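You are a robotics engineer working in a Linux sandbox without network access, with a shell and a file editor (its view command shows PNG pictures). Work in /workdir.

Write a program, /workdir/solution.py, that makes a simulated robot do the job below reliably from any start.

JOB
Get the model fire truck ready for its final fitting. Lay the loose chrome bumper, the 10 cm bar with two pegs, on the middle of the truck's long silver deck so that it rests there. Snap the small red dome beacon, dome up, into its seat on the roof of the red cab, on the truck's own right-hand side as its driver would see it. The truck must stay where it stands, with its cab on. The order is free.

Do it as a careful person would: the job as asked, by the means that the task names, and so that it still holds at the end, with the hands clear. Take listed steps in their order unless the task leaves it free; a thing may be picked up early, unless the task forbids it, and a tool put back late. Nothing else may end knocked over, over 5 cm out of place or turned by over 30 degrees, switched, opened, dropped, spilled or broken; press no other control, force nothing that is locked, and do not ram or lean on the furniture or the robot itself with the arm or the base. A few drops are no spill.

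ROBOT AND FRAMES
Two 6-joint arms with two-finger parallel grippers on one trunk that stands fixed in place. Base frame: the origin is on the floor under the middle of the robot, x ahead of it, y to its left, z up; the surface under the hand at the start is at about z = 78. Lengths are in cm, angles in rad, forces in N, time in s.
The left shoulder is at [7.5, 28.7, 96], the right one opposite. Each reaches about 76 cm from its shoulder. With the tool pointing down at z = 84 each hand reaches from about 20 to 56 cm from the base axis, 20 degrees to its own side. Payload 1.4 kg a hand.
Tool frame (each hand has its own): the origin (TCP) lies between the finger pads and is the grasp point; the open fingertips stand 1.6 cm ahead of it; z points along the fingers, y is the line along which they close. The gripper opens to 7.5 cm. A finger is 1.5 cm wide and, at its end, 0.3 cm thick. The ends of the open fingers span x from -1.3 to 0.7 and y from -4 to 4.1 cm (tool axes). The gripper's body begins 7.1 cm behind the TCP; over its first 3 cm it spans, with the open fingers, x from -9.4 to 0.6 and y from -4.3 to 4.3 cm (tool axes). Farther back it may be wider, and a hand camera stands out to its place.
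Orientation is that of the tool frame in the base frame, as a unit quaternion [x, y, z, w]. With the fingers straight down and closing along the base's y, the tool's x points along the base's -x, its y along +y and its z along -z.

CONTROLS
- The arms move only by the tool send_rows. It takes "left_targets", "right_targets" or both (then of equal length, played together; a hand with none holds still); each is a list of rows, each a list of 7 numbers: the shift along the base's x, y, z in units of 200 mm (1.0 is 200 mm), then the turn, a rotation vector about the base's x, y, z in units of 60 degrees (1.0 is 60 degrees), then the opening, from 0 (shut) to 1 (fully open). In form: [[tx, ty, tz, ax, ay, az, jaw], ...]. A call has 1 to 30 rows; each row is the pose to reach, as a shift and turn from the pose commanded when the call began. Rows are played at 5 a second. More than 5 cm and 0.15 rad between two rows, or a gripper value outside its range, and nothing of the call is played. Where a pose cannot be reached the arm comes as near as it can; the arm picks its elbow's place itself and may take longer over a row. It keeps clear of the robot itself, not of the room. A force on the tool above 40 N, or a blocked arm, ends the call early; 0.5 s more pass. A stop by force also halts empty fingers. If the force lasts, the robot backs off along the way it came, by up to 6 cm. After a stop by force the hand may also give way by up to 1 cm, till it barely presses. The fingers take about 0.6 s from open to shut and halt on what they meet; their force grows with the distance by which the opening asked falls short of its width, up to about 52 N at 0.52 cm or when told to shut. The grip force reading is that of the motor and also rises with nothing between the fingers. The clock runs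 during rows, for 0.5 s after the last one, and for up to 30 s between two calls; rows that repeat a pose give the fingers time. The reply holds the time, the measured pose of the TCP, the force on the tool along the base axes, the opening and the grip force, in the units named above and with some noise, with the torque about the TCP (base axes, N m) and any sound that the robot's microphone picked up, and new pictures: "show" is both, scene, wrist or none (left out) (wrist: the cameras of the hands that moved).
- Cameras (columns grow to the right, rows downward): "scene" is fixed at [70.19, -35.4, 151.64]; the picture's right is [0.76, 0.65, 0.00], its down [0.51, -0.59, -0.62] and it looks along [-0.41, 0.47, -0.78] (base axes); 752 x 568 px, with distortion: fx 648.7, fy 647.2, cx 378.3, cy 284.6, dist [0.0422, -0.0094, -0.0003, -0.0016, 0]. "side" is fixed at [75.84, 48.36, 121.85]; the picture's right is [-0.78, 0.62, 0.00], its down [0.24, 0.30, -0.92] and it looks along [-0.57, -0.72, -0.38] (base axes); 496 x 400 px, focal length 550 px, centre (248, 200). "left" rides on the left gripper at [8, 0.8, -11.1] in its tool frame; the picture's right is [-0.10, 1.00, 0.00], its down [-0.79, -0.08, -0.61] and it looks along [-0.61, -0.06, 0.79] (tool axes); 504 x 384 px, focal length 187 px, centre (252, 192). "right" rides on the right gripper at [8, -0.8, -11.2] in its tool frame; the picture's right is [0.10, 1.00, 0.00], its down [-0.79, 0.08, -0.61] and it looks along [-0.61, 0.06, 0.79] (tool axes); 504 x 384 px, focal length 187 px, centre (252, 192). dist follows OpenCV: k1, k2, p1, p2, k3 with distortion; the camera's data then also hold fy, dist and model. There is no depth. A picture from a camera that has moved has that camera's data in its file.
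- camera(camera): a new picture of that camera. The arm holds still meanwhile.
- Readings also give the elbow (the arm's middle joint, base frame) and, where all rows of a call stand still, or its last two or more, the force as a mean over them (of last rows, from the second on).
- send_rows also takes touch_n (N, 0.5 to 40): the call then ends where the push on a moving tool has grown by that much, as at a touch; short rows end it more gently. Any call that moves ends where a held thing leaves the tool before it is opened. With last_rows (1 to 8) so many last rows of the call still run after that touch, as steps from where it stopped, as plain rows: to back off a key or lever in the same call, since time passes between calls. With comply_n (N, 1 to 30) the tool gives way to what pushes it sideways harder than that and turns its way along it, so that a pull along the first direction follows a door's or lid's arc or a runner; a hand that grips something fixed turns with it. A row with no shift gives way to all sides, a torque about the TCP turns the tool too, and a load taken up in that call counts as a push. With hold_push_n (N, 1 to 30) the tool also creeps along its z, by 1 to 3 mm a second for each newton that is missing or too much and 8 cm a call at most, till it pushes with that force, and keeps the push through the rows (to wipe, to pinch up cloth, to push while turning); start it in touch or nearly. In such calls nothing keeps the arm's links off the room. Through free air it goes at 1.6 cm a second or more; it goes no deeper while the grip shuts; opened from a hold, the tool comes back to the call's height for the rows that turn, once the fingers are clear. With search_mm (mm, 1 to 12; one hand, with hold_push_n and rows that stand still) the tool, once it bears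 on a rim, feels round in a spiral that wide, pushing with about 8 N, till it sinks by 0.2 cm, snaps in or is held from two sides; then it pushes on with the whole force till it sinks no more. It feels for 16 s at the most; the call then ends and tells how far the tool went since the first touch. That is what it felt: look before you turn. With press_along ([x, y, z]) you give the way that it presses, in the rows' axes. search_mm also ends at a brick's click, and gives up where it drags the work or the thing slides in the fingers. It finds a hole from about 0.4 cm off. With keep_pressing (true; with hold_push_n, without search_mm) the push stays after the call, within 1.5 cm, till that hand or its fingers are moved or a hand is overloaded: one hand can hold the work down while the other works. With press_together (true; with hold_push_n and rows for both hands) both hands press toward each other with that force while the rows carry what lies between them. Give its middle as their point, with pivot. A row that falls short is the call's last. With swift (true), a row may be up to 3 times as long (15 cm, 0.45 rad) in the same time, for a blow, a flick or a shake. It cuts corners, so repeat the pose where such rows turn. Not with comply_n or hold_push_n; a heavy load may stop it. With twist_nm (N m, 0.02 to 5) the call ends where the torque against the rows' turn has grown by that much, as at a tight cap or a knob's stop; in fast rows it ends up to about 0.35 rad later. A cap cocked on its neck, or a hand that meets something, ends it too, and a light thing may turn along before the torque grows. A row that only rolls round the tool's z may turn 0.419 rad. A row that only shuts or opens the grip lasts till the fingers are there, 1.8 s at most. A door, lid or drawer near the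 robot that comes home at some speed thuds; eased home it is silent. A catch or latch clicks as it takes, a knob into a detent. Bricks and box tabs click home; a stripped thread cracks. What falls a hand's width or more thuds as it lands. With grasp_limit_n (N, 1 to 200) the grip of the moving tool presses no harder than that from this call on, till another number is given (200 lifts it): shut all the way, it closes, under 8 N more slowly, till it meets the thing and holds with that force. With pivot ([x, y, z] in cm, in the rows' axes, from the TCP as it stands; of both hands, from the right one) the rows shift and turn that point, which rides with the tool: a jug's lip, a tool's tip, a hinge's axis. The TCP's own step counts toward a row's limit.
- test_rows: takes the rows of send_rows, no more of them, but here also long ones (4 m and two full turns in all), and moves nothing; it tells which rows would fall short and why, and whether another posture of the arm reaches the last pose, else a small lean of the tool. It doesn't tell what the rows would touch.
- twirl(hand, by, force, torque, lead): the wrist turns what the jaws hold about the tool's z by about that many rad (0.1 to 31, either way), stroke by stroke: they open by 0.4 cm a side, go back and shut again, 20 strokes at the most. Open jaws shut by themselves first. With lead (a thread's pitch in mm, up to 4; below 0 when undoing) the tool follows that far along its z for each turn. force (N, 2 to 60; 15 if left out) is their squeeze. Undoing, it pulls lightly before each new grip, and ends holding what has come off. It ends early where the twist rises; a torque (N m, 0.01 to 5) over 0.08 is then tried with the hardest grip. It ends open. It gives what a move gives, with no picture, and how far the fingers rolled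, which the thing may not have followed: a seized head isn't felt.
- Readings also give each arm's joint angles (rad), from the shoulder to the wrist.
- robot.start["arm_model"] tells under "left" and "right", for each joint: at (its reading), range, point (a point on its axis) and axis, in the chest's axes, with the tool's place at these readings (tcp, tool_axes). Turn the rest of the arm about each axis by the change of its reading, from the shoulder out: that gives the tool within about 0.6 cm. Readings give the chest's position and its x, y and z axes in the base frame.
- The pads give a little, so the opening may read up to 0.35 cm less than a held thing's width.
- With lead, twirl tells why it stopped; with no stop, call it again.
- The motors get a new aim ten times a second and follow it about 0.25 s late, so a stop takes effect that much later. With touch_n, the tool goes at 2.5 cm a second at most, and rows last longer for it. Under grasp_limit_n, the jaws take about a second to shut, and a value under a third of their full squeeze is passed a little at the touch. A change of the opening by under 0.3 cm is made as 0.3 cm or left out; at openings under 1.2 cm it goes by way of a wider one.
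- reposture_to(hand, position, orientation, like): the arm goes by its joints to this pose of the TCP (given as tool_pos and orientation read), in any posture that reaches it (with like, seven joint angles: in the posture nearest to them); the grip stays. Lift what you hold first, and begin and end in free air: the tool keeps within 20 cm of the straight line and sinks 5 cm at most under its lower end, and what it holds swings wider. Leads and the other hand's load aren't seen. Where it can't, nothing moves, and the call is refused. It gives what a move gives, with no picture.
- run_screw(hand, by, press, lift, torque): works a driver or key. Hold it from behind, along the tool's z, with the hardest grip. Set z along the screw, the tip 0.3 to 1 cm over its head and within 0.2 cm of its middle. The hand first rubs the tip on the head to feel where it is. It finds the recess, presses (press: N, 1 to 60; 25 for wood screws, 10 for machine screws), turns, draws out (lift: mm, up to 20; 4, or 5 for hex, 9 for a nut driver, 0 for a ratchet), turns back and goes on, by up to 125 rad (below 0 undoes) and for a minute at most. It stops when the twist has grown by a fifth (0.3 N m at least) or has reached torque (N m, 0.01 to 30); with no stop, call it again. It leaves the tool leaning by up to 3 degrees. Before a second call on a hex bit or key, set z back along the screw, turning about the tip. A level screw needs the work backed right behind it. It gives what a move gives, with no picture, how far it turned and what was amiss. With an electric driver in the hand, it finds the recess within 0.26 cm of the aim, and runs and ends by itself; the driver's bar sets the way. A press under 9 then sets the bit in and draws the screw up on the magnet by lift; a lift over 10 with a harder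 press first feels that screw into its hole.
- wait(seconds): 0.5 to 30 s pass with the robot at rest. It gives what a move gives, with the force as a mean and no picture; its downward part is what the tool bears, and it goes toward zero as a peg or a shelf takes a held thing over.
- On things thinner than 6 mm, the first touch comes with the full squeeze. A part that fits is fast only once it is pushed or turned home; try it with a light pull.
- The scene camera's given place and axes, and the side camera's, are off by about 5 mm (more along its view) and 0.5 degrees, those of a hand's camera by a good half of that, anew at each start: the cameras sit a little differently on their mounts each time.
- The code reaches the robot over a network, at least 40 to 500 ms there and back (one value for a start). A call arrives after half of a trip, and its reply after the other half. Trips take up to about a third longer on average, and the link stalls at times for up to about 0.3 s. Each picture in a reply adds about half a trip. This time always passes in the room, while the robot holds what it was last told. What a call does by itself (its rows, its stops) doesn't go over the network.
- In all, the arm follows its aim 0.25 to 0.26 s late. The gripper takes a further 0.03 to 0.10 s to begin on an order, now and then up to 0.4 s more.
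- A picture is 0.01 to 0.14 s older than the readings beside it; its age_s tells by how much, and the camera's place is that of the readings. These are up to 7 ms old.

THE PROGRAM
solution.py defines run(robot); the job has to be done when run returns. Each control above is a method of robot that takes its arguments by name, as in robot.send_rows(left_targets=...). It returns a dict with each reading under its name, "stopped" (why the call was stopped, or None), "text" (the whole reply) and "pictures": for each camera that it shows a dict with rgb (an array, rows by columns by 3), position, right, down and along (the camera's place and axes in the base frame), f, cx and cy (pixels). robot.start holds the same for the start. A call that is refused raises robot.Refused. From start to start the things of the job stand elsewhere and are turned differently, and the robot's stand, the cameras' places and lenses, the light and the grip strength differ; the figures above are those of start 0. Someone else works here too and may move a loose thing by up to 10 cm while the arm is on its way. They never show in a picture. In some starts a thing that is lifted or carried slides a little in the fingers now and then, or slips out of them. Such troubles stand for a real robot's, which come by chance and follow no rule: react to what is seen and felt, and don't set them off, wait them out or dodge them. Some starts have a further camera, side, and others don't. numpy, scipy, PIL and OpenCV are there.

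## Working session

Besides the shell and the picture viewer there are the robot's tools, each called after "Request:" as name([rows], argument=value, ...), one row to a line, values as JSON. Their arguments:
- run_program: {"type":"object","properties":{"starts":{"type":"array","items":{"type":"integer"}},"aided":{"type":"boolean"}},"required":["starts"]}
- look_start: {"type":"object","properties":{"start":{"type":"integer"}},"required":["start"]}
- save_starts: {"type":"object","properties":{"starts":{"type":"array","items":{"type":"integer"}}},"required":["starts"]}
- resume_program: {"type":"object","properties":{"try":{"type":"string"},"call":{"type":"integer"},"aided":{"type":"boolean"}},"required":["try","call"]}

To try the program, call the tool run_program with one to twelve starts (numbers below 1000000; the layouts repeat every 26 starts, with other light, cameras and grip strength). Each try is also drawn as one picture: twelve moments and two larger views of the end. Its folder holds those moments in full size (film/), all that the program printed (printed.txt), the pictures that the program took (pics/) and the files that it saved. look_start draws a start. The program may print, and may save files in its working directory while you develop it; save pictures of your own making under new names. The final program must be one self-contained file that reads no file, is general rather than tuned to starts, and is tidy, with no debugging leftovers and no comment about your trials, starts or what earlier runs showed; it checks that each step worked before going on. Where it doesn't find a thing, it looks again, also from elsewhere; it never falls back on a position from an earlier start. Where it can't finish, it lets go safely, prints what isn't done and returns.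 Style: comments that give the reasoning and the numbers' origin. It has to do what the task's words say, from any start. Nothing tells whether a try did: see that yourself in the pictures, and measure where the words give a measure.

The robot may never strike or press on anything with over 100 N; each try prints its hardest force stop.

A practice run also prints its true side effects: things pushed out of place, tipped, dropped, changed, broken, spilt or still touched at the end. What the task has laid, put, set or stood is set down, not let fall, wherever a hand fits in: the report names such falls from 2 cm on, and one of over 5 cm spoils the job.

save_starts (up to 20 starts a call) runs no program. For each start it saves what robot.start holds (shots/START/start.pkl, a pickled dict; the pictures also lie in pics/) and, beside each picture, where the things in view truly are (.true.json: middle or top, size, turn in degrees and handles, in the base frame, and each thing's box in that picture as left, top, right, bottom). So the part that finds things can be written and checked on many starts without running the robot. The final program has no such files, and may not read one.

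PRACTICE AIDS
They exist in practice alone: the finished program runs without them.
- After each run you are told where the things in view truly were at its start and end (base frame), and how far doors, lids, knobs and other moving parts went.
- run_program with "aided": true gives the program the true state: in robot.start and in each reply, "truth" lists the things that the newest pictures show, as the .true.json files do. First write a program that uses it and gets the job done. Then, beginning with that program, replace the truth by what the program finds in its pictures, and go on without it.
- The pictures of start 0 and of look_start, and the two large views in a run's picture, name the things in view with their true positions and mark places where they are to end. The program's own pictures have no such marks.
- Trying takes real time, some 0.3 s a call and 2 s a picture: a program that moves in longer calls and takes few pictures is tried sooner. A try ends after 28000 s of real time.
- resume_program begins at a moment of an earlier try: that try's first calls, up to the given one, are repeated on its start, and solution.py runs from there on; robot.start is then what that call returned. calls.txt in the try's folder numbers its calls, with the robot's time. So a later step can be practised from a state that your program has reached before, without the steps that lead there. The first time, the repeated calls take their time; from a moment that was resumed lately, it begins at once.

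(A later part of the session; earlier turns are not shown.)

```bash
cd /workdir/dev; cat src/b_vis.py
```

```text
# ---------------------------------------------------------------- pictures

class View:
    """A picture, freed of distortion, with its camera's place and axes in some frame."""

    def __init__(self, picture):
        self.focal = np.array([picture["f"], picture.get("fy", picture["f"])])
        self.centre = np.array([picture["cx"], picture["cy"]]) - 0.5  # in pixel indices
        rgb = picture["rgb"]
        if "dist" in picture:
            lens = np.diag([*self.focal, 1.0])
            lens[:2, 2] = self.centre
            rgb = cv2.undistort(rgb, lens, np.array(picture["dist"], float))
        self.place = np.array(picture["position"], float)
        self.axes = square(np.transpose([picture["right"], picture["down"], picture["along"]]))
        self.red, self.green, self.blue = cv2.split(cv2.GaussianBlur(rgb.astype(np.float32), (0, 0), 0.6))
        # Independent of the brightness: about 0.1 on wood and 0.6 on red paint.
        self.redness = (self.red - self.green) / (self.red + self.green + self.blue + 30)
        self.clear = np.ones(rgb.shape[:2], np.float32)  # 0 where the own gripper is in the way

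    def carried(self, axes, shift):
        """The same picture with the camera turned about the origin, then shifted."""
        other = copy.copy(self)
        other.place, other.axes = axes @ self.place + shift, axes @ self.axes
        return other

    def inside(self, axes, origin):
        """The same picture in the frame that has these axes and this origin."""
        return self.carried(axes.T, -axes.T @ origin)

    def project(self, points):
        seen = (points - self.place) @ self.axes
        return seen[..., :2] / np.maximum(seen[..., 2:], 0.01) * self.focal + self.centre

    def ray(self, pixel):
        return self.axes @ np.r_[(pixel - self.centre) / self.focal, 1.0]

    def on_level(self, pixel, z):
        ray = self.ray(pixel)
        return self.place + ray * (z - self.place[2]) / ray[2]

    def read(self, image, pixels, quality=cv2.INTER_LINEAR):
        """The image's values at a two-dimensional array of pixels; 0 outside the picture."""
        return cv2.remap(image, np.clip(pixels, -9, 9999).astype(np.float32), None, quality)

    def sees(self, pixels):
        return self.read(self.clear, pixels) > 0.99

    def behind_truck(self, points, margin):
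        """Which points the truck, grown by the margin, hides or contains."""
        hidden = np.zeros(points.shape[:-1], bool)
        for low, high in TRUCK_BOXES:
            ends = [(side - self.place) / (points - self.place + 1e-9) for side in (low - margin, high + margin)]
            enter, leave = np.minimum(*ends).max(-1), np.maximum(*ends).min(-1)
            hidden |= (enter < leave) & (enter < 1) & (leave > 0)
        return hidden


def level_grid(centre, half, step, yaw=0.0):
    """Points on a level square; the first index runs along its x, the second along its y."""
    ticks = np.arange(-round(half / step), round(half / step) + 1) * step
    x, y = np.meshgrid(ticks, ticks, indexing="ij")
    return np.stack([x, y, np.zeros_like(x)], -1) @ turn(UP * yaw).T + centre


def box_mean(image, step, x, y):
    """For each cell of a level grid, the mean over the box that spans x and y (cm) from it."""
    reach = int(np.ceil(np.abs([*x, *y]).max() / step))
    cells = np.arange(-reach, reach + 1) * step
    across, along = (np.clip(np.minimum(cells - low, high - cells) / step + 0.5, 0, 1) for low, high in (x, y))
    return cv2.sepFilter2D(image, -1, along / along.sum(), across / across.sum(), borderType=cv2.BORDER_CONSTANT)


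def outline(view, corners, spacing):
    """Points along a chain of corners, and the normals of their picture. They point outward
    where the chain runs clockwise in the picture."""
    run = np.r_[0, np.cumsum(length(np.diff(corners, axis=0)))]
    stations = np.arange(spacing / 2, run[-1], spacing)
    points, ahead = (np.column_stack([np.interp(s, run, c) for c in corners.T]) for s in (stations, stations + 0.01))
    step = view.project(ahead) - view.project(points)
    return points, np.column_stack([step[:, 1], -step[:, 0]]) / (length(step)[:, None] + 1e-9)


def find_edges(view, image, points, normals, reach):
    """Where, within reach (px) along each normal, the image falls most steeply.
    Gives the pixels, which of them could be seen and which of them are real edges."""
    pixels = view.project(points)
    offsets = np.arange(-reach - 1, reach + 1.1, 0.5)
    lines = pixels[:, None] + offsets[None, :, None] * normals[:, None]
    values = view.read(image, lines, cv2.INTER_CUBIC)
    fall, offsets = values[:, :-2] - values[:, 2:], offsets[1:-1]
    best = 1 + np.argmax((fall * np.exp(-0.5 * (offsets / reach) ** 2))[:, 1:-1], axis=1)
    before, peak, after = (fall[np.arange(len(best)), best + k] for k in (-1, 0, 1))
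    between = np.clip(0.5 * (before - after) / np.minimum(before - 2 * peak + after, -1e-3), -1, 1)
    seen = view.sees(lines).all(axis=1)
    # 8 grey levels a pixel stand well above the cameras' grain.
    return pixels + (offsets[best] + 0.5 * between)[:, None] * normals, seen, seen & (peak > 8)


def nudged(view, pivot, by):
    """The view with its camera shifted by by[:3] and turned about the pivot by by[3:]."""
    axes = turn(by[3:])
    return view.carried(axes, pivot - axes @ pivot + by[:3])


def settle(misses, by, stray):
    """Improve six numbers, each expected within about 1 of 0, so that misses(by) (px) get small.
    Misses beyond stray count little."""
    slopes = np.column_stack([(misses(by + 0.01 * unit) - misses(by)) / 0.01 for unit in np.eye(6)])
    for _ in range(3):
        miss = misses(by)
        weighted = slopes.T / (1 + (miss / stray) ** 2)
        by = by - np.linalg.solve(weighted @ slopes + np.eye(6), weighted @ miss + by)
    return by


def fit_edges(view, outlines, pivot, slack, reaches, guess=np.zeros(6)):
    """Move the camera till the model's outlines lie on the picture's edges.

    outlines(view) lists (image, points, normals), each image being high inside. slack is how far
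    the camera may be off: three shifts (cm) and three turns about the pivot (rad); guess is in
    units of it. Gives the moved view and, for each outline, how many of its points could be seen
    and how many of them fit within a pixel."""
    by = guess
    for reach in reaches:
        now = nudged(view, pivot, by * slack)
        parts = [(points, normals, *find_edges(now, image, points, normals, reach))
                 for image, points, normals in outlines(now)]
        points, normals, edges, _, real = map(np.concatenate, zip(*parts))

        def misses(by):
            return ((nudged(view, pivot, by * slack).project(points[real]) - edges[real]) * normals[real]).sum(axis=1)

        by = settle(misses, by, 0.3 * reach)
    now = nudged(view, pivot, by * slack)
    return now, [(seen.sum(), (real & (np.abs(((now.project(points) - edges) * normals).sum(axis=1)) < 1)).sum())
                 for points, normals, edges, seen, real in parts]


def align_with_table(view, before):
    """The view with its camera where the table's grain shows it to be, going by an earlier view
    from close by; or None. This is good to about 0.2 mm."""
    lights = [np.log(v.red + v.green + 20) for v in (before, view)]
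    grains = [np.clip(128 + 600 * (light - cv2.GaussianBlur(light, (0, 0), 4)), 0, 255).astype(np.uint8) for light in lights]
    free = cv2.erode((before.clear * view.clear).astype(np.uint8), np.ones((21, 21)), borderValue=0)
    marks = cv2.goodFeaturesToTrack(grains[0], 0, 0.002, 8, mask=free, blockSize=9)[:, 0]  # the clearest first
    points = np.array([before.on_level(mark, TABLE) for mark in marks])
    near = (length(points - before.place) < 22) & ((points - before.place) @ before.axes[:, 2] > 0)
    chosen = np.flatnonzero(near & ~before.behind_truck(points, 1.5))[:150]
    if len(chosen) < 30:
        return None
    points, slack = points[chosen], np.array([0.3, 0.3, 0.3, 0.02, 0.02, 0.02])
    found = cv2.calcOpticalFlowPyrLK(*grains, marks[chosen], view.project(points).astype(np.float32),
                                     winSize=(15, 15), maxLevel=1, flags=cv2.OPTFLOW_USE_INITIAL_FLOW)[0]

    def misses(by):
        return (nudged(view, view.place, by * slack).project(points) - found).ravel()

    by = np.zeros(6)
    for stray in (2, 0.7, 0.3, 0.2):
        by = settle(misses, by, stray)
    return nudged(view, view.place, by * slack) if (length(misses(by).reshape(-1, 2)) < 0.4).sum() >= 30 else None


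# ---------------------------------------------------------------- the truck

def roof_points():
    """First the arch at the cab's open back, from left to right, then the rings' round fronts."""
    arch = sorted((side * half, ROOF_REAR, z) for z, half, _, _ in ROOF_RINGS for side in (-1, 1))
    fronts = [(half * np.cos(angle), start + (front - start) * np.sin(angle), z)
              for z, half, start, front in ROOF_RINGS for angle in np.linspace(0, np.pi, 25)]
    return np.array(arch + fronts)


ROOF = roof_points()


def truck_outlines(view):
    """The red roof's silhouette and the silver deck's rim, which stands out in the blue channel."""
    hull = cv2.convexHull(view.project(ROOF).astype(np.float32), returnPoints=False)[:, 0]
    chain = []
    for here, there in zip(hull, np.roll(hull, -1)):  # across the back, follow the arch
        chain += range(here, there, np.sign(there - here)) if max(here, there) < 2 * len(ROOF_RINGS) else [here]
    roof = outline(view, ROOF[chain + chain[:1]], 0.25)

    def edge(side, start, end):
        """Of the plate's upper and lower edge, the outer one as the camera sees it."""
        z = DECK_Z - DECK_PLATE * (side * view.place[0] > DECK_HALF)
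        return [side * DECK_HALF, start, z], [side * DECK_HALF, end, z]

    rim = outline(view, np.array([*edge(1, DECK_FRONT, DECK_REAR), *edge(-1, DECK_REAR, LEDGE_REAR)]), 0.6)
    ledge = outline(view, np.array([[LEDGE_X, LEDGE_REAR, LEDGE_Z], [LEDGE_X, DECK_FRONT, LEDGE_Z]]), 0.6)
    return [(view.red - view.green, *roof), (view.blue, *map(np.vstack, zip(rim, ledge)))]


def find_truck(view):
    """Search a view in the base frame for a silver oblong with a red roof ahead of it.
    Gives the score (1 for a perfect match), the frame's origin and its yaw."""
    step, centre = 0.5, np.array([45.0, 0, 0])  # the middle of the arms' working range
    red = np.clip((view.redness - 0.25) / 0.2, 0, 1)
    # Silver is colourless and among the brightest things in the blue channel.
    silver = np.clip(1.5 * view.blue / np.percentile(view.blue, 90) - 0.5, 0, 1)
    silver *= np.clip((view.blue / (view.red + 1) - 0.55) / 0.15, 0, 1)

    def best_at(yaw):
        grid = level_grid(centre, 60, step, yaw)
        roof = view.read(red, view.project(grid + UP * ROOF_RINGS[1][0]))
        deck = view.read(silver, view.project(grid + UP * DECK_Z))
        along = (DECK_REAR, DECK_FRONT)
        beside = np.maximum(*(box_mean(deck, step, x, along) for x in ((-7, -5.3), (5.3, 7))))
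        behind = box_mean(deck, step, (-4.5, 4.5), (DECK_REAR - 3, DECK_REAR - 1))
        body = box_mean(deck, step, (-4.5, 4.5), along) - 0.7 * beside - 0.1 * behind
        cab = box_mean(roof, step, (-3.5, 3.5), (-4.2, 3.4)) - 0.3 * box_mean(roof, step, (-3.5, 3.5), (-7, -4.8))
        score = np.sqrt(np.maximum(body, 0) * np.maximum(cab, 0))
        cell = np.unravel_index(score.argmax(), score.shape)
        return score[cell], grid[cell], yaw

    rough = max(map(best_at, np.radians(np.arange(-180, 180, 6))), key=lambda found: found[0])
    return max(map(best_at, rough[2] + np.radians(np.arange(-4, 4.1, 1))), key=lambda found: found[0])


def align_with_truck(view, pivot, slack, least=50):
    """The view with its camera's true pose in the truck's frame, or None if the truck won't fit.

    A narrowing random search first finds a pose where the outlines part what is red or silver
    from what is not; that brings the edges within reach of the fine fit."""
    (_, *roof), (_, *deck) = truck_outlines(view)
    # The cowl and the pillars are red too, but thin: opening the image leaves the roof alone.
    broad = cv2.morphologyEx(view.redness, cv2.MORPH_OPEN, cv2.getStructuringElement(cv2.MORPH_ELLIPSE, (9, 9)))
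    parts = ((broad / 0.3, *roof), (np.log(view.blue + 20) / 0.5, *deck))
    chance, best = np.random.default_rng(0), np.zeros((30, 6))
    for spread, gap in ((1.0, 6), (0.5, 5), (0.25, 4), (0.12, 3), (0.06, 2.5)):
        tries = np.vstack([best, np.repeat(best, 40, axis=0) + spread * chance.standard_normal((1200, 6))])
        shifts, turns = (tries * slack)[:, None, :3], turn((tries * slack)[:, 3:])
        score = -0.5 * (tries ** 2).sum(axis=1)
        for image, points, normals in parts:
            image = cv2.GaussianBlur(image, (0, 0), gap / 2)
            pixels = view.project((points[::2] - pivot - shifts) @ turns + pivot)
            inner, outer = pixels - gap * normals[::2], pixels + gap * normals[::2]
            contrast = np.clip(view.read(image, inner) - view.read(image, outer), -1, 1)
            score += (contrast * view.sees(inner) * view.sees(outer)).sum(axis=1)
        best = tries[np.argsort(-score)[:30]]
    fitted, counts = fit_edges(view, truck_outlines, pivot, slack, (3, 3, 2, 2, 2, 2), best[0])
    (roof_seen, roof_fits), (deck_seen, deck_fits) = counts
    # A true pose explains nearly all of the roof's outline, a false one about a third by chance.
    return fitted if roof_fits >= 0.55 * roof_seen and roof_fits + deck_fits >= max(0.5 * (roof_seen + deck_seen), least) else None


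def finger_outlines(view, width):
    """Both fingers' outlines in the tool's frame; they are darker than what lies behind."""
    finger = FINGER + [0, width / 2, 0]
    dark = -np.maximum(np.maximum(view.red, view.green), view.blue)
    return [(dark, *outline(view, chain, 0.2)) for chain in (finger, finger[::-1] * [1, -1, 1])]


def mask_gripper(view, width):
    """Mark the fingers and the body behind them in a view that is in the tool's frame."""
    view.clear = view.clear.copy()
    finger = np.vstack([FINGER, [[0.7, 3.2, -5.5], [-6.5, 0, -5.5]]]) + [0, width / 2, 0]
    body = np.array(list(itertools.product((-9.4, 0.6), (-5.5, 5.5), (-6.5, -10.0))))
    for part in (finger, finger * [1, -1, 1], body):
        hull = cv2.convexHull(view.project(part).round().astype(np.int32))
        cv2.fillConvexPoly(view.clear, hull, 0)
    view.clear = cv2.erode(view.clear, np.ones((3, 3)))
```

```bash
cd /workdir/dev; cat src/c_find.py
```

```text
# ---------------------------------------------------------------- the loose parts

def over_deck(points):
    return (np.abs(points[..., 0]) < DECK_HALF) & (points[..., 1] > DECK_REAR) & (points[..., 1] < DECK_FRONT)


def find_bumper(view, centre, half, level):
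    """Search a square of a level surface for the cream strip: an even, bright oblong that is
    darker all round and has chrome at both ends. Gives the score, the place and the yaw."""
    step = 0.2
    # Chrome gleams white; the strip has only about 0.6 as much blue as red.
    light = np.log(view.red + view.green + 40) - 4 * np.clip(view.blue / (view.red + 10) - 0.8, 0, 0.2)
    x, y = STRIP_HALF
    middle = np.r_[centre[:2], level + BAR_HEIGHT]

    def best_at(yaw, middle, half):
        grid = level_grid(middle, half + 5, step, yaw)
        pixels = view.project(grid)
        image = view.read(light, pixels)
        body = (0.1 - x, x - 0.1), (0.1 - y, y - 0.1)
        strip = box_mean(image, step, *body)
        uneven = np.sqrt(np.maximum(box_mean(image ** 2, step, *body) - strip ** 2, 0))
        rises = np.array([strip - box_mean(image, step, *box) for box in (
            ((x + 0.1, x + 0.5), (-y, y)), ((-x - 0.5, -x - 0.1), (-y, y)),
            ((-x, x), (y + 0.1, y + 1.5)), ((-x, x), (-y - 1.5, -y - 0.1)))]).clip(max=0.8)
        score = 0.5 * rises.mean(axis=0) + rises.min(axis=0) - uneven
        whole = box_mean(view.sees(pixels).astype(np.float32), step, (-1, 1), (-y - 1, y + 1)) > 0.97
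        score[~whole | (length(grid - middle) > half)] = -1
        cells = score > 0
        possible = over_deck(grid[cells]) if level > TABLE + 3 else ~view.behind_truck(grid[cells], 0.3)
        score[cells] = np.where(possible, score[cells], -1)
        cell = np.unravel_index(score.argmax(), score.shape)
        return score[cell], grid[cell], yaw

    _, middle, yaw = max((best_at(yaw, middle, half) for yaw in np.radians(np.arange(0, 180, 9))), key=lambda f: f[0])
    score, middle, yaw = max((best_at(yaw + by, middle, 1) for by in np.radians(np.arange(-6, 7, 2))), key=lambda f: f[0])
    return score, middle - UP * BAR_HEIGHT, yaw


def measure_bumper(view, place, yaw, slack):
    """From close by: the strip's edges give the bumper's place, which may be off by slack (cm, along
    x, y and z), and the pegs tell its two long sides apart. Gives place and yaw, or None."""
    own = view.inside(turn(UP * yaw), place)
    middle = own.project(np.array([[(0, y, BAR_HEIGHT) for y in np.linspace(-2, 2, 15)]]))
    light = view.red + view.green
    # The chrome round the strip is darker or, where it gleams, bluer.
    tint = np.median(view.read(view.blue / (view.red + 1), middle))
    cream = light - 4 * np.maximum(view.blue - (tint + 0.03) * view.red, 0)
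    corners = np.column_stack([STRIP_HALF * [[1, 1], [1, -1], [-1, -1], [-1, 1], [1, 1]], np.full(5, BAR_HEIGHT)])
    fitted, [(seen, fits)] = fit_edges(own, lambda v: [(cream, *outline(v, corners, 0.1))],
                                       np.zeros(3), np.r_[slack, 0.02, 0.02, 0.05], (5, 4, 3, 2, 2))
    if fits < 0.7 * max(seen, 90):
        return None
    axes = view.axes @ fitted.axes.T
    place, yaw = view.place - axes @ fitted.place, np.arctan2(axes[1, 0], axes[0, 0])

    def pegs(side):
        lines = np.array([[(side * x, y + aside, PEG_Z) for x in np.linspace(1.3, PEG_END - 0.2, 12) for y in (-PEG_Y, PEG_Y)]
                          for aside in (-0.4, 0, 0.4)])
        pixels = fitted.project(lines)
        left, peg, right = view.read(light, pixels)
        return (np.minimum(np.abs(peg - left), np.abs(peg - right)) * view.sees(pixels).all(axis=0)).mean()

    return place, yaw + (np.pi if pegs(-1) > pegs(1) else 0)


def find_beacons(view, centre, half):
    """Red spots of the dome's size that stand alone on the table within half of centre:
    a list of (score, place of the dome), the likeliest first."""
    step = 0.1
    grid = level_grid(np.r_[centre[:2], TABLE + DOME_Z], half + 1.5, step)
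    pixels = view.project(grid)
    image = view.read(view.redness, pixels)
    spot = cv2.GaussianBlur(image, (0, 0), 0.18 / step)
    ring = cv2.circle(np.zeros((27, 27), np.uint8), (13, 13), 13, 1)  # 1.3 cm round the middle
    score = spot - cv2.dilate(spot, ring)
    score[~view.sees(pixels) | (length((grid - centre)[..., :2]) > half)] = 0
    peaks = (score > 0.06) & (score == cv2.dilate(score, np.ones((15, 15))))
    peaks[peaks] = ~view.behind_truck(grid[peaks], 0.6)
    return sorted(zip(score[peaks], grid[peaks]), key=lambda found: -found[0])


def measure_dome(view, place, reach):
    """The middle pixel of the red spot within reach (cm) of place, or None if it is no dome."""
    zoom, scale = 4, view.focal[0] / ((place - view.place) @ view.axes[:, 2])  # px per cm there
    half = int((reach + DOME_WIDTH) * scale * zoom)
    pixels = view.project(place) + np.moveaxis(np.mgrid[-half:half + 1, -half:half + 1][::-1], 0, -1) / zoom
    redness = view.read(view.redness, pixels, cv2.INTER_CUBIC)
    ground, paint = np.percentile(redness, (40, 99))
    red = redness > max((ground + paint) / 2, ground + 0.08)
    spots = []
    for contour in cv2.findContours(red.astype(np.uint8), cv2.RETR_EXTERNAL, cv2.CHAIN_APPROX_NONE)[0]:
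        moments = cv2.moments(cv2.convexHull(contour))  # the hull fills in the highlights
        width = 2 * np.sqrt(moments["m00"] / np.pi) / (scale * zoom)
        if 0.6 * DOME_WIDTH < width < 1.6 * DOME_WIDTH:
            spots.append(np.array([moments["m10"], moments["m01"]]) / moments["m00"] - half)
    nearest = min(spots, key=length, default=None)
    return None if nearest is None else view.project(place) + nearest / zoom
```

```bash
cd /workdir/dev; cat src/d_arm.py
```

```text
# ---------------------------------------------------------------- the arms

# How far (rad) each joint trails its aim before friction lets it move, from the shoulder out.
DEAD_BAND = np.array([3, 13, 6, 5, 3, 6]) * 1e-3
STIFFNESS = np.array([80, 80, 80, 10, 10, 10])  # N m for each rad that a joint trails its aim
STRAIGHT_ELBOW = 0.3  # rad: the arm is stretched at 0.24, and near that the hand can't be steered
TIP_Z, TIP_X = 1.6, (-0.46, 0.59)  # the fingers' end edge in the tool's frame


class Link:
    """The robot, with the newest of each reading."""

    def __init__(self, robot):
        self.robot, self.state = robot, dict(robot.start)
        self.snapped = False  # whether a snap was heard, and no pop since

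    def call(self, control, **arguments):
        try:
            reply = getattr(self.robot, control)(**arguments)
        except self.robot.Refused as refusal:
            raise Trouble(f"the robot refused a move: {refusal}") from None
        self.state.update(reply)
        for sound in re.findall("snap|pop", str(reply.get("heard"))):
            self.snapped = sound == "snap"
        return reply

    def view(self, camera):
        return View(self.call("camera", camera=camera)["pictures"][camera])


class Arm:
    """One arm's kinematics and moves, by its readings and in the base frame. Moves are planned for
    the joints, since that is where the friction is."""

    def __init__(self, link, side):
        self.link, self.side = link, side
        model = link.state["arm_model"][side]
        chest = square(np.transpose(link.state["chest axes"]))
        origin = np.array(link.state["chest position"])
        self.used = length(model["axis"]) > 0.5  # six of the seven listed joints exist
        self.rest = np.array(model["at"])[self.used]
        self.low, self.high = np.array(model["range"])[self.used].T
        self.low[2] = STRAIGHT_ELBOW
        self.points = np.array(model["point"])[self.used] @ chest.T + origin
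        self.axes = np.array(model["axis"])[self.used] @ chest.T
        self.axes /= length(self.axes)[:, None]
        self.rest_tcp = chest @ model["tcp"] + origin
        self.rest_axes = square(chest @ np.transpose(model["tool_axes"]))
        self.bias = np.zeros(6)   # rad: how far the joints truly stand beyond their readings
        self.aim = self.joints()  # what was last commanded, less the sag: rows count from it
        self.opening = FULL_OPEN

    def read(self, name):
        return np.array(self.link.state[f"{self.side}_{name}"])

    def joints(self):
        return self.read("joint angles")[self.used]

    def reading(self):
        return self.read("tool_pos"), Rotation.from_quat(self.read("orientation")).as_matrix()

    def forward(self, q, jacobian=False):
        steps = turn(self.axes * (q + self.bias - self.rest)[:, None])
        R, t = np.eye(3), np.zeros(3)
        points, axes = np.empty((6, 3)), np.empty((6, 3))
        for j in range(6):
            points[j], axes[j] = R @ self.points[j] + t, R @ self.axes[j]
            R = R @ steps[j]
            t = points[j] - R @ self.points[j]
        p, R = R @ self.rest_tcp + t, R @ self.rest_axes
        if jacobian:  # a radian counts as 20 cm, the length of the hand
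            return p, R, np.vstack([np.cross(axes, p - points).T, 20 * axes.T])
        return p, R

    def nominal(self, q):
        """The pose that the robot itself reckons with for these joints."""
        return self.forward(q - self.bias)

    def inverse(self, p, R, margin):
        """The joints for a pose, keeping the margin (rad) from their limits, or None."""
        bearing, rest_bearing = (np.arctan2(*(to - self.points[0])[1::-1]) for to in (p, self.rest_tcp))
        swivel = (np.arctan2(-R[0, 1], R[1, 1]) - bearing + np.pi) % (2 * np.pi) - np.pi
        if abs(swivel) > self.high[5] + 0.4:
            return None
        first, last = np.sign(self.axes[[0, 5]] @ UP)  # the two arms are mirror images
        q = np.array([self.rest[0] + first * (bearing - rest_bearing), 1.0, 1.0, 1.0, np.pi / 2, last * swivel])
        before = np.inf
        for count in range(30):
            q = np.clip(q, self.low + margin, self.high - margin)
            p_now, R_now, J = self.forward(q, True)
            error = np.r_[p - p_now, 20 * turn_between(R_now, R)]
            if length(error) < 0.005:
                return q
            if length(error) > 0.97 * before and count > 4:
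                break
            before = length(error)
            step = np.linalg.solve(J.T @ J + 0.02 * np.eye(6), J.T @ error)
            q = q + step / max(1, np.abs(step).max() / 0.5)
        return None

    def shifted(self, q, shift):
        """Joints that shift the hand; its attitude is kept as far as the joints allow."""
        steps = int(np.ceil(length(shift) / 1.0))
        for _ in range(steps):
            J = self.forward(q, True)[2] * np.array([1, 1, 1, 0.1, 0.1, 0.1])[:, None]
            wanted = np.r_[np.divide(shift, steps), 0, 0, 0]
            q = np.clip(q + np.linalg.solve(J.T @ J + 0.5 * np.eye(6), J.T @ wanted), self.low, self.high)
        return q

    def strain(self, force):
        """What to add to the aims so that the fingertips, where they stand, push with that force (N).
        Merely aiming lower would push along the fingers, as the wrist is so much softer than the rest."""
        _, R, J = self.forward(self.joints(), True)
        torque = J[:3].T @ force + J[3:].T @ np.cross(TIP_Z * R[:, 2], force) / 20
        return torque / 100 / STIFFNESS

    def send(self, aims, openings=None, **options):
        """Play joint aims as rows."""
        openings = np.broadcast_to(self.opening if openings is None else openings, len(aims))
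        self.opening = openings[-1]
        for first in range(0, len(aims), 30):
            p0, R0 = self.nominal(self.aim)
            rows = [[*((p - p0) / 20), *(turn_between(R0, R) / (np.pi / 3)), opening / FULL_OPEN]
                    for (p, R), opening in zip(map(self.nominal, aims[first:first + 30]), openings[first:])]
            reply = self.link.call("send_rows", **{f"{self.side}_targets": np.array(rows).tolist()}, **options)
            self.aim = aims[first + len(rows) - 1]
            if reply["stopped"] or "out of reach" in reply["text"]:
                self.aim = self.joints()
                raise Trouble(f"the {self.side} arm was stopped: {reply['stopped'] or 'out of reach'}")

    def set_opening(self, opening, rows=2, **options):
        self.send([self.aim] * rows, opening, **options)

    def between(self, corners):
        """Joint waypoints through the corners, about 2 cm or 0.07 rad of the hand apart."""
        path = []
        for start, end in zip(corners, corners[1:]):
            J = self.forward((start + end) / 2, True)[2] @ (end - start)
            steps = int(np.ceil(max(length(J[:3]) / 2, length(J[3:]) / 20 / 0.07, np.abs(end - start).max() / 0.1)))
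            path += [start + (end - start) * (k + 1) / steps for k in range(steps)]
        return path

    def lag(self):
        """From the hand to its aim."""
        return self.nominal(self.aim)[0] - self.reading()[0]

    def astray(self):
        """Friction and sag leave the hand up to 1.5 cm from its aim, but not 2.5."""
        return length(self.lag()) > 2.5

    def follow(self, path, opening=None):
        """Go along joint waypoints, each joint's aim leading by its dead band."""
        start = last = self.joints()
        lead, aims = self.aim - last, []
        for q in path + path[-1:]:
            moving = np.abs(q - last) > 4e-4
            lead = np.where(moving, np.sign(q - last) * DEAD_BAND, lead)
            last = np.where(moving, q, last)
            aims.append(last + lead)
        self.send(self.between([self.aim, aims[0]])[:-1] + aims, opening)
        if self.astray():  # it may only be late
            self.link.call("wait", seconds=2)
            if self.astray():
                raise Trouble(f"the {self.side} arm doesn't get to where it was sent")
        q = self.joints()  # a joint that has moved trails by its dead band; the rest is sag
        self.aim = q + np.where(np.abs(q - start) > 0.02, lead, np.clip(self.aim - q, -1.5 * DEAD_BAND, 1.5 * DEAD_BAND))

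    def slide_in(self, aim, run_up=1.0, openings=None):
        """Come down onto an aim so that every joint is sliding, and always the same way round:
        friction then leaves the hand at the same place each time, within a millimetre. The wrist
        makes up for the sideways part; a run-up of 1 is about a centimetre high."""
        J = self.forward(aim, True)[2]
        way = np.array([3.5, 16, 10.5, 0, 0, 9]) * 1e-3 * run_up
        way[3:5] = np.linalg.lstsq(J[:2, 3:5], -J[:2] @ way, rcond=None)[0]
        lead, rows = np.sign(way) * DEAD_BAND, round(3 * run_up)
        back = self.between([self.aim, aim - way - lead])
        aims = back + back[-1:] + [aim + lead - way * k / rows for k in range(rows, -1, -1)] + [aim + lead, aim]
        if openings:  # wide on the way, narrow once there
            self.send(aims + [aim], [openings[0]] * len(aims) + [openings[1]])
        else:
            self.send(aims)

    def press(self, aim, force):
        """Bear straight down with that force (N), aim being where the hand just touches."""
        goal = aim + self.strain(-force * UP)
        self.send(self.between([self.aim, goal]) + [goal])

    def rocked(self, q, lean, pivot):
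        """Joints that turn the hand by a small rotation vector about a point of the tool's frame."""
        fixed = self.forward(q)[0] + self.forward(q)[1] @ pivot
        for _ in range(3):
            _, R, J = self.forward(q, True)
            q = q + np.linalg.solve(J, np.r_[np.cross(R @ pivot, lean), 20 * lean] / 3)
        p, R = self.forward(q)
        return self.shifted(q, fixed - p - R @ pivot)


class Hand(Arm):
    """An arm as its camera measures it against the truck, in the truck's frame."""

    def __init__(self, link, side):
        super().__init__(link, side)
        self.frame, self.origin = np.eye(3), np.zeros(3)  # the truck's frame in the base frame
        self.offset = np.zeros(3)                         # the error that the joints' bias leaves
        self.mount = np.eye(3), np.zeros(3)               # from the camera's given seat to its true one
        self.own = None                                   # the newest picture, in the tool's frame
        self.load = None                                  # what it holds

    def pose(self, q=None):
        """The hand's true pose with these joints, or else as it stands."""
        if q is None:  # the tool's pose is read more finely than the joints are
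            (p, R), (p_read, R_read), (p0, R0) = self.forward(self.joints()), self.reading(), self.nominal(self.joints())
            p, R = p + p_read - p0, R_read @ R0.T @ R
        else:
            p, R = self.forward(q)
        return (p - self.origin) @ self.frame + self.offset, self.frame.T @ R

    def correct(self, p, R):
        """Take this as the hand's true pose. The readings' twist follows the wrist's three joints."""
        for _ in range(2):
            axes = self.forward(self.joints(), True)[2][3:, 3:] / 20
            self.bias[3:] += np.linalg.solve(axes, self.frame @ turn_between(self.pose()[1], R))
        self.offset = self.offset + p - self.pose()[0]

    def solve(self, p, R, margin=0.02):
        return self.inverse(self.frame @ (p - self.offset) + self.origin, self.frame @ R, margin)

    def reach(self, p, R):
        q = self.solve(p, R, 0)
        if q is None:
            raise Trouble(f"the {self.side} hand can't reach far enough")
        return q

    def moved(self, q, shift):
        return self.shifted(q, self.frame @ shift)

    def leant(self, q, lean, pivot):
        return self.rocked(q, self.frame @ lean, pivot)

    def bearing(self, p):
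        """The direction (degrees) in which a place lies from the shoulder."""
        x, y, _ = p - (self.points[0] - self.origin) @ self.frame
        return np.degrees(np.arctan2(y, x))

    def shape(self, opening):
        """Balls (tool x, y, z, radius) round the fingers, the body, the camera and the load."""
        balls = [(x, side * (opening / 2 + thick), z, 0) for side in (-1, 1)
                 for z, back, thick in ((TIP_Z, -0.5, 0.3), (-1.2, -2.6, 0.8), (-3, -4.2, 1.6), (-5, -6.5, 2.6))
                 for x in np.linspace(back, 0.6, 3)]
        balls += [(x, y, -7.1, 0) for x in np.linspace(-9.4, 0.6, 5) for y in (-4.3, 0, 4.3)]
        balls += [(3, 0, -13, 0.8), (6, 0, -13, 0.8), (8.6, 0.8 if self.side == "left" else -0.8, -11.9, 1.8)]
        return np.array(balls + (self.load.balls if self.load else []))

    def clearance(self, p, R, opening, table=True):
        balls = self.shape(opening)
        points = balls[:, :3] @ R.T + p
        outside = np.maximum(np.maximum(TRUCK_BOXES[:, None, 0] - points, points - TRUCK_BOXES[:, None, 1]), 0)
        gaps = length(outside).min(axis=0)
        if table:  # 1.5 cm more for the loose parts on it
            gaps = np.minimum(gaps, points[:, 2] - TABLE - 1.5)
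        return (gaps - balls[:, 3]).min()

    def travel(self, goal, opening=None):
        """Go to the joints of goal by the lowest way that keeps 2 cm off the truck and the table.
        Where the ends are nearer than that, the way must leave them steeply."""
        start = self.joints()
        widest = max(self.opening, opening or 0)
        ends = [(p, self.clearance(p, R, widest)) for p, R in map(self.pose, (start, goal))]
        for up, down in sorted(itertools.product((0, 3, 6, 9, 13), repeat=2), key=sum):
            path = self.between([start, self.moved(start, UP * up), self.moved(goal, UP * down), goal])
            if all(self.clearance(p, R, widest) > min(2.0, *(gap + 0.5 * length((p - end)[:2]) for end, gap in ends)) - 0.15
                   for p, R in map(self.pose, path)):
                return self.follow(path or [goal], opening)
        raise Trouble(f"the {self.side} hand has no free way")

    def rise(self, height):
        q = self.joints()
        self.follow([self.moved(q, UP * z) for z in np.linspace(0, height, 2 + int(height))[1:]])

    def draw_out(self):
        """Shift the load away from the truck, should it reach in under the deck's edge."""
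        p, R = self.pose()
        if self.clearance(p, R, 0, table=False) < 1:
            shifts = [2.5 * turn(UP * angle)[0] for angle in np.arange(8) * np.pi / 4]
            shift = max(shifts, key=lambda shift: self.clearance(p + shift, R, 0, table=False))
            self.follow([self.moved(self.joints(), shift * part) for part in (0.5, 1)])

    def parking(self):
        """Beside the robot, back from the table and clear of the other arm."""
        side = 1 if self.side == "left" else -1
        return self.inverse(np.array([23, side * 39, 100]), attitude(side * 25), 0.02)

    def holds(self):
        """Empty fingers shut all the way; the thinnest grip, on the beacon, reads about 0.6 cm."""
        return self.opening == 0 and self.read("gripper_width") > 0.35

    def look(self):
        own = self.link.view(self.side).inside(*self.reading()[::-1]).carried(*self.mount)
        mask_gripper(own, self.read("gripper_width"))
        self.own = own
        return self.placed()

    def placed(self):
        """The newest picture in the truck's frame."""
        return self.own.carried(*self.pose()[::-1])

    def sight_fingers(self, afresh):
        """Correct the camera's seat by where the newest picture shows the fingers. Only wide open
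        do they tell their distance; after that, just their middle is followed."""
        own, width = copy.copy(self.own), self.read("gripper_width")
        own.clear = np.ones_like(own.clear)
        slack, reaches = ([0.3, 0.3, 0.3, 0.003, 0.003, 0.003], (8, 6, 4, 3, 2, 2)) if afresh else ([0, 0.05, 0, 0, 0, 0], (2, 2))
        fitted, counts = fit_edges(own, lambda view: finger_outlines(view, width), own.place, np.array(slack), reaches)
        if any(fits < 0.6 * seen for seen, fits in counts):
            return False
        axes = square(fitted.axes @ own.axes.T)
        self.mount = axes @ self.mount[0], axes @ (self.mount[1] - own.place) + fitted.place
        mask_gripper(fitted, width)
        self.own = fitted
        return True

    def sight_truck(self, afresh):
        """Correct the hand's pose by where the newest picture shows the truck, and give the picture
        with that pose. The joints' bias hardly changes, so only a fresh start takes the attitude over."""
        p, R = self.pose()
        slack = np.array([1.2, 1.2, 0.7, 0.06, 0.06, 0.06] if afresh else [0.4, 0.4, 0.3, 0.015, 0.015, 0.015])
        fitted = align_with_truck(self.placed(), p, slack, 50 if afresh else 30)
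        if fitted is not None:
            axes = fitted.axes @ self.own.axes.T
            self.correct(fitted.place - axes @ self.own.place, axes if afresh else R)
        return fitted
```

```bash
cd /workdir/dev; sed -n 1,330p src/e_job.py
```

```text
# ---------------------------------------------------------------- the job

ROOF_MIDDLE = np.array([0.0, 0.0, 87.0])
TABLE_MIDDLE = np.array([8.0, -15.0, TABLE])  # of the part that the hands can reach
HOLD_DOWN = np.array([0.5, -27.0, DECK_Z])  # just ahead of the rear axle, so that all wheels bear
HOVER = 4.5         # the height from which a hand has its last wide look, 2 cm over the bumper's lamps
BAR_HOVER = 6.5     # from here the fingers hide none of the bumper
TOUCH_GAP = 0.16    # the fingertips' outline stays this far above what they rest on
GIVE = 0.06         # pressed on it, they read about this much lower than they are
DOME_GRIP_Z = 0.7  # ... over the peg's end: under 0.6 they clip the rim, over 0.85 they pinch the round top
DOME_STRADDLE = 2.8
TIP_MIDDLE = np.mean(TIP_X)
# The beacon snaps in only within some 3 degrees of upright, and may sit crooked in the fingers: by up
# to 20 degrees about their closing line, less the other way. This honeycomb covers all of that.
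TILTS = 5 * np.array([(ahead + aside % 2 / 2, 0.87 * aside) for aside in range(-2, 3) for ahead in range(-4, 5)])

# The ways to take the bumper: the hand's yaw from the pegs' direction (degrees), where in the bumper's
# frame the fingers go, and their opening as they come down. They go across the bar, between the pegs
# or at the strip's nearer end, or else round both pegs.
Grip = collections.namedtuple("Grip", "yaw at straddle cost")
GRIPS = [Grip(-90, (-0.15, 0, 0), 2.8, 0), Grip(90, (-0.15, 0, 0), 2.8, 0),
         Grip(-90, (-0.1, 2.4, 0), 2.8, 10), Grip(90, (-0.1, -2.4, 0), 2.8, 10),
         Grip(0, (2.0, 0, 0), 3.9, 8), Grip(180, (2.0, 0, 0), 3.9, 8)]
# A part in a hand: its middle and balls round it in the tool's frame, the tool's axes for setting
# it down, and the joints with which it was taken.
Load = collections.namedtuple("Load", "middle balls axes taken")


def note(*words):
    pass


def lowest_tip(R, opening):
    """The height of the fingers' lowest corner over the TCP (below 0)."""
    return min(R[2] @ [x, side * opening / 2, TIP_Z] for x in TIP_X for side in (-1, 1))


def over(place, R, grip_x, height, opening):
    """The TCP's place that puts the point grip_x of the fingers' end edge straight above place,
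    with their lowest corner at that height over it."""
    p = place - R @ [grip_x, 0, TIP_Z]
    return np.r_[p[:2], place[2] + height - lowest_tip(R, opening)]


def cheapest(choices, rate):
    """Of the choices, each a cost followed by the arguments of rate, the one that costs least
    once rate's cost is added; or None."""
    best = np.inf, None
    for cost, *choice in sorted(choices):
        if cost < best[0]:
            best = min(best, (cost + rate(*choice), *choice), key=lambda rated: rated[0])
    return best if best[0] < np.inf else None


def standing_cost(hand, place, R, grip_x, opening, elbow):
    """What it costs to stand at place: coming near the truck, and bending the elbow less than
    the given angle (rad). A stretched arm jumps by millimetres whenever it is told anything."""
    p = over(place, R, grip_x, 0, opening)
    gap = min(hand.clearance(p + z * UP, R, opening, table=False) for z in (0, 2, HOVER))
    q = hand.solve(p, R, 0.06) if gap > 0.3 else None
    return np.inf if q is None else 30 * max(0, 1.6 - gap) + 100 * max(0, elbow - q[2])


def home_in(hand, aim, measure, tolerance, tries, openings=None):
    """Slide in again and again, correcting the aim, till the error that measure() gives (cm, in
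    the truck's frame) passes tolerance(error). Gives the aim and whether it passed."""
    for count in range(tries):
        hand.slide_in(aim, openings=openings)
        error = measure()
        note("  home_in", error)
        if tolerance(error):
            return aim, True
        # Later errors are mostly chance, which should not be followed in full.
        aim = hand.moved(aim, error * (0.85 if count < 1 or length(error) > 0.6 else 0.5 if count < 4 else 0.3))
    return aim, False


def feel(hand, aim, level):
    """From aim, go down till the fingers meet a surface near that level. The camera gives its
    height only to some millimetres, and a grip needs it to one.
    Gives the aim at which they just touch; the hand is left pressing with about 6 N."""
    def height():
        p, R = hand.pose()
        return p[2] + lowest_tip(R, hand.opening) + GIVE - TOUCH_GAP - level

    start = height()
    for below in (0.9, 1.4, 1.9):
        hand.slide_in(hand.moved(aim, -(start + below) * UP), max(1, start + below))
        found = height()
        note("touch", hand, below, found)
        if found + below > 0.7:  # held up by more than friction could
            hand.offset = hand.offset - found * UP
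            return hand.moved(aim, (found - start) * UP)
    raise Trouble("the fingers don't meet the surface")


def let_go(hand):
    """Open slowly and only as far as needed, and draw the fingers up."""
    width = hand.read("gripper_width")
    hand.send([hand.aim] * 5, np.linspace(width, width + 1.4, 5))
    hand.load = None
    hand.rise(4)


class Search:
    """The odds of where the seat's hole lies, as the camera sees it, and of how crooked the beacon
    sits in the fingers. Places are the dome's, counted from where it should be over the seat."""

    def __init__(self, sight, reachable):
        self.along = sight * [1, 1, 0] / length(sight[:2])
        self.across = np.cross(UP, self.along)
        leans = -np.radians(TILTS) @ [self.across, self.along]  # each sets one tilt upright
        possible = [not lean.any() or reachable(lean) for lean in leans]
        self.tilts, self.leans = TILTS[possible], leans[possible]
        self.grid = level_grid(np.zeros(3), 0.72, 0.03)
        self.untried = np.ones((len(self.leans), *self.grid.shape[:2]))
        self.levels = [0.0]

    def sunk(self, at):
        """Whether a tap ended deeper than the others by about half of the peg's 0.2 cm."""
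        return at @ SEAT_SLOPE < np.median(self.levels) - 0.1

    def tilt_odds(self):
        """Fingers that are too low, as the taps' level shows, clip the rim and tilt it backward."""
        likeliest = np.clip(40 * (np.median(self.levels) - 0.02), -9, 0), 0
        return 1 / (1 + length((self.tilts - likeliest) / (6, 2.5)) ** 2)

    def rockings(self, lean):
        """The peg enters from up to 12 degrees off."""
        off = length(self.leans - lean)
        odds = self.tilt_odds() * np.exp(-0.5 * (off / 0.12) ** 2) * np.where(off == 0, 9, 1)
        return [self.leans[k] - lean for k in np.argsort(-odds) if off[k] < 0.21]

    def after_miss(self, at, lean):
        """Take in a tap that missed, and give the place and the lean for the next."""
        self.levels.append(at @ SEAT_SLOPE)
        tilts = (lean - self.leans)[:, None, None]
        pegs = at - DOME_Z * np.cross(tilts, UP)
        self.untried *= 1 - 0.5 * np.exp(-0.5 * (np.hypot(length(tilts) / 0.07, length((self.grid - pegs)[..., :2]) / 0.045)) ** 2)
        # The camera is least sure along its view, which drops 1 in 1.6; the taps' level shows that error.
        beyond = np.clip(-1.6 * np.median(self.levels), -0.6, 0.6)
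        off = self.grid - beyond * self.along
        far = np.hypot(off @ self.along / (0.1 + 0.2 * abs(beyond)), off @ self.across / 0.07)
        odds = self.untried * (np.exp(-0.5 * far ** 2) + 0.03 * np.exp(-0.5 * (far / 2.5) ** 2))
        odds = np.array([cv2.GaussianBlur(places, (0, 0), 1.7) for places in odds])
        # A new lean spoils the next tap's aim, so it has to be worth that.
        odds *= self.tilt_odds()[:, None, None] * np.where(length(tilts) == 0, 1.5, 1)
        k, *cell = np.unravel_index(odds.argmax(), odds.shape)
        return self.grid[tuple(cell)], self.leans[k]


class Job:
    def __init__(self, robot):
        self.link = Link(robot)
        self.left, self.right = self.hands = [Hand(self.link, side) for side in ("left", "right")]
        self.fixed = [name for name in ("scene", "side") if name in robot.start["pictures"]]
        self.first_views = [View(robot.start["pictures"][side]) for side in ("left", "right")]
        self.tried = []  # each grip on the bumper so far: the hand, its yaw and the bumper's place

    # -------- finding the way about

    def survey(self):
        """Fold both arms back, which frees the view, and find the truck."""
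        for hand in self.hands:
            hand.follow(hand.between([hand.joints(), hand.parking()]), FULL_OPEN)
        # The fixed cameras' places are the better known; the hands' first pictures are the reserve.
        for view in itertools.chain((self.link.view(name) for name in self.fixed[::-1] * 2), self.first_views):
            _, origin, yaw = find_truck(view)
            fitted = self.align_fixed(view.inside(turn(UP * yaw), origin))
            if fitted is not None:
                axes = view.axes @ fitted.axes.T
                frame = turn(UP * np.arctan2(axes[1, 0], axes[0, 0]))
                roof = view.on_level(fitted.project(ROOF_MIDDLE), ROOF_MIDDLE[2])
                for hand in self.hands:
                    hand.frame, hand.origin = frame, roof - ROOF_MIDDLE
                note("truck", hand.origin, np.degrees(np.arctan2(axes[1, 0], axes[0, 0])))
                return
        raise Trouble("the truck is not to be seen")

    @staticmethod
    def align_fixed(view):
        # The truck may be some cm and degrees off, the camera's own tilt only about 0.5 degrees.
        return align_with_truck(view, ROOF_MIDDLE, np.array([1.5, 1.5, 0.4, 0.008, 0.008, 0.06]))

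    def views(self):
        """New pictures in the truck's frame, one after the other: first of the fixed cameras, then
        of each hand from above the truck."""
        for name in self.fixed:
            view = self.link.view(name).inside(self.left.frame, self.left.origin)
            yield self.align_fixed(view) or view
        for hand, place in ((self.left, SEAT), (self.right, DECK_MIDDLE)):
            view = self.lookout(hand, place)
            hand.travel(hand.parking())
            yield view

    @staticmethod
    def lookout(hand, place):
        """Look down on the truck and on place from above, and take the hand's bearings anew."""
        # From over the cab slantwise back, or from over the deck's middle: both ends are in view.
        y, yaw = (0, -40) if place[1] > -8 or hand.side == "left" else (-22, 0)
        for x, z in ((3, 94), (0, 96), (-4, 94)):
            p = np.array([x, y, z])
            choices = (hand.solve(p, attitude(yaw, pitch), 0.12) for pitch in range(5, 41, 5))
            q = next((q for q in choices if q is not None and q[2] > 0.7), None)
            if q is not None:
                hand.travel(q, FULL_OPEN)
                hand.mount = np.eye(3), np.zeros(3)
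                hand.look()
                if hand.sight_fingers(afresh=True):
                    view = hand.sight_truck(afresh=True)
                    note("lookout", hand, view is not None)
                    if view is not None:
                        return view
        raise Trouble(f"the {hand.side} hand's camera can't make out the truck")

    def withdraw(self):
        """Take both hands away from the truck, with what they hold."""
        for hand in self.hands:
            if hand.opening == 0 and (not hand.holds() or hand.load is None):
                let_go(hand)
            if np.abs(hand.joints() - hand.parking()).max() > 0.2:
                hand.rise(3)
                hand.travel(hand.parking())

    def put_back(self):
        """Set what a hand still holds down where it was taken."""
        for hand in self.hands:
            if hand.holds():
                above = hand.moved(hand.load.taken, 1.5 * UP)
                hand.travel(hand.moved(above, 2 * UP))
                hand.slide_in(above)
                hand.slide_in(hand.load.taken)
                let_go(hand)

    def persist(self, step, tries):
        """Try a step till it works; gives whether it did."""
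        for _ in range(tries):
            try:
                self.withdraw()
                step()
                return True
            except Trouble as trouble:
                print(f"{step.__name__}: {trouble}")
                note("TROUBLE", step.__name__, str(trouble), self.left, _truth("chrome bumper"))
        return False

    # -------- the bumper

    @staticmethod
    def sight_bumper(view, near, reach, doubt):
        """The bumper's place and yaw within reach of near, or None. The camera's height over the
        surface may be off by doubt (cm), which at a grazing angle changes the strip's size."""
        score, place, yaw = max((find_bumper(view, near, reach, near[2] + z) for z in {-doubt, 0, doubt, 2 * doubt}),
                                key=lambda found: found[0])
        found = measure_bumper(view, place, yaw, [0.5, 0.5, 0.05 + doubt / 2]) if score > 0.25 else None
        note("sight bumper", score, place, found)
        return found and (view.on_level(view.project(found[0] + BAR_HEIGHT * UP), near[2] + BAR_HEIGHT) - BAR_HEIGHT * UP, found[1])

    def seek_bumper(self):
        for view in self.views():
            found = self.sight_bumper(view, DECK_MIDDLE, 21, 0) or self.sight_bumper(view, TABLE_MIDDLE, 34, 0)
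            if found:
                return found
        raise Trouble("the bumper is not to be seen")

    @staticmethod
    def is_laid(place, yaw):
        """Whether the bumper lies in the deck's middle, clear of the step and of the edge."""
        reach = BAR_HALF * abs(np.sin(yaw)) + BAR_WIDTH / 2
        return length(place - DECK_MIDDLE) < 2.8 and STEP_X - 0.3 < place[0] - reach and place[0] + reach < DECK_HALF

    @staticmethod
    def plan_deck(hand, grip, pitch):
        """The hand's attitude that lays the bumper along the deck, or None."""
        for yaw in sorted((grip.yaw, grip.yaw - 180), key=lambda yaw: -np.cos(np.radians(yaw - hand.bearing(DECK_MIDDLE)))):
            if standing_cost(hand, DECK_MIDDLE + 0.8 * UP, attitude(yaw, pitch), TIP_MIDDLE, 1.5, 0) < np.inf:
                return attitude(yaw, pitch)
        return None

    def plan_bumper(self, hand, place, yaw):
        """The most upright way to take the bumper that also reaches the deck: (cost, grip, skew, pitch,
        roll). Skewed fingers turn it as they close; rolled ones lift a pad off it, which costs most."""
        def rate(grip, skew, pitch, roll):
            R = attitude(np.degrees(yaw) + grip.yaw + skew, pitch, roll)
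            at = place + turn(UP * yaw) @ grip.at + 0.8 * UP * over_deck(place)  # touching the deck is allowed
            cost = standing_cost(hand, at, R, TIP_MIDDLE, grip.straddle, 0.8)
            return cost if cost == np.inf or self.plan_deck(hand, grip, pitch) is not None else np.inf

        # What has failed with the bumper at this place is likely to fail again.
        failed = [grip_yaw for by, grip_yaw, at in self.tried if by is hand and length(at - place) < 1]
        return cheapest([(grip.cost + 20 * failed.count(grip.yaw) + 1.5 * abs(skew) + abs(pitch) + 2.5 * abs(roll), grip, skew, pitch, roll)
                         for grip in GRIPS for skew in (-10, 0, 10) for pitch in range(-20, 41, 4)
                         for roll in (range(-12, 13, 4) if grip.yaw % 180 else [0])], rate)

    def hover_over_bumper(self, hand, goal, opening, place, yaw):
        """Take the hand above the joints of goal, see that the bumper is still at place, and correct
        the hand's pose by it. Gleams or the truck may hide the strip from one point of view."""
        ahead = hand.pose(goal)[1][:, 0] * [-1, -1, 0]
        stands = [hand.moved(goal, (BAR_HOVER + up) * UP + by * ahead) for up in (0, 4) for by in (0, 4, 8)]
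        strip = place + np.array([(x, y, BAR_HEIGHT) for x in (-1, 1) for y in (-3, 3)]) @ turn(UP * yaw).T
        free = [q for q in stands if not hand.own.carried(*hand.pose(q)[::-1]).behind_truck(strip, 0).any()]
        for q in free[:3]:
            hand.travel(q, opening)
            found = self.sight_bumper(hand.look(), place, 12, 0.5)
            if found:
                if length(found[0] - place) > 2.5 or np.cos(found[1] - yaw) < np.cos(0.15):
                    raise Trouble("the bumper has been moved")
                p, R = hand.pose()
                hand.correct(p + place - found[0], turn(UP * (yaw - found[1])) @ R)
                return
        if free:
            raise Trouble("the bumper is not where it was")
        hand.travel(stands[0], opening)  # the truck that hides it has to serve as the landmark
        hand.look()
        hand.sight_truck(afresh=False)

    def take_bumper(self, place, yaw):
        plans = [(plan[0] + 5 * (hand is self.left), hand) for hand in self.hands if (plan := self.plan_bumper(hand, place, yaw))]
        if not plans:
            raise Trouble("the bumper is out of reach")
        hand = min(plans, key=lambda plan: plan[0])[1]
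        place, yaw = self.sight_bumper(self.lookout(hand, place), place, 12, 0) or (place, yaw)
        plan = self.plan_bumper(hand, place, yaw)
        note("plan", hand.side, plan)
        if plan is None:
            raise Trouble("the bumper is out of reach")
        _, grip, skew, pitch, roll = plan
        self.tried.append((hand, grip.yaw, place.copy()))

        def goal(R, height):
```

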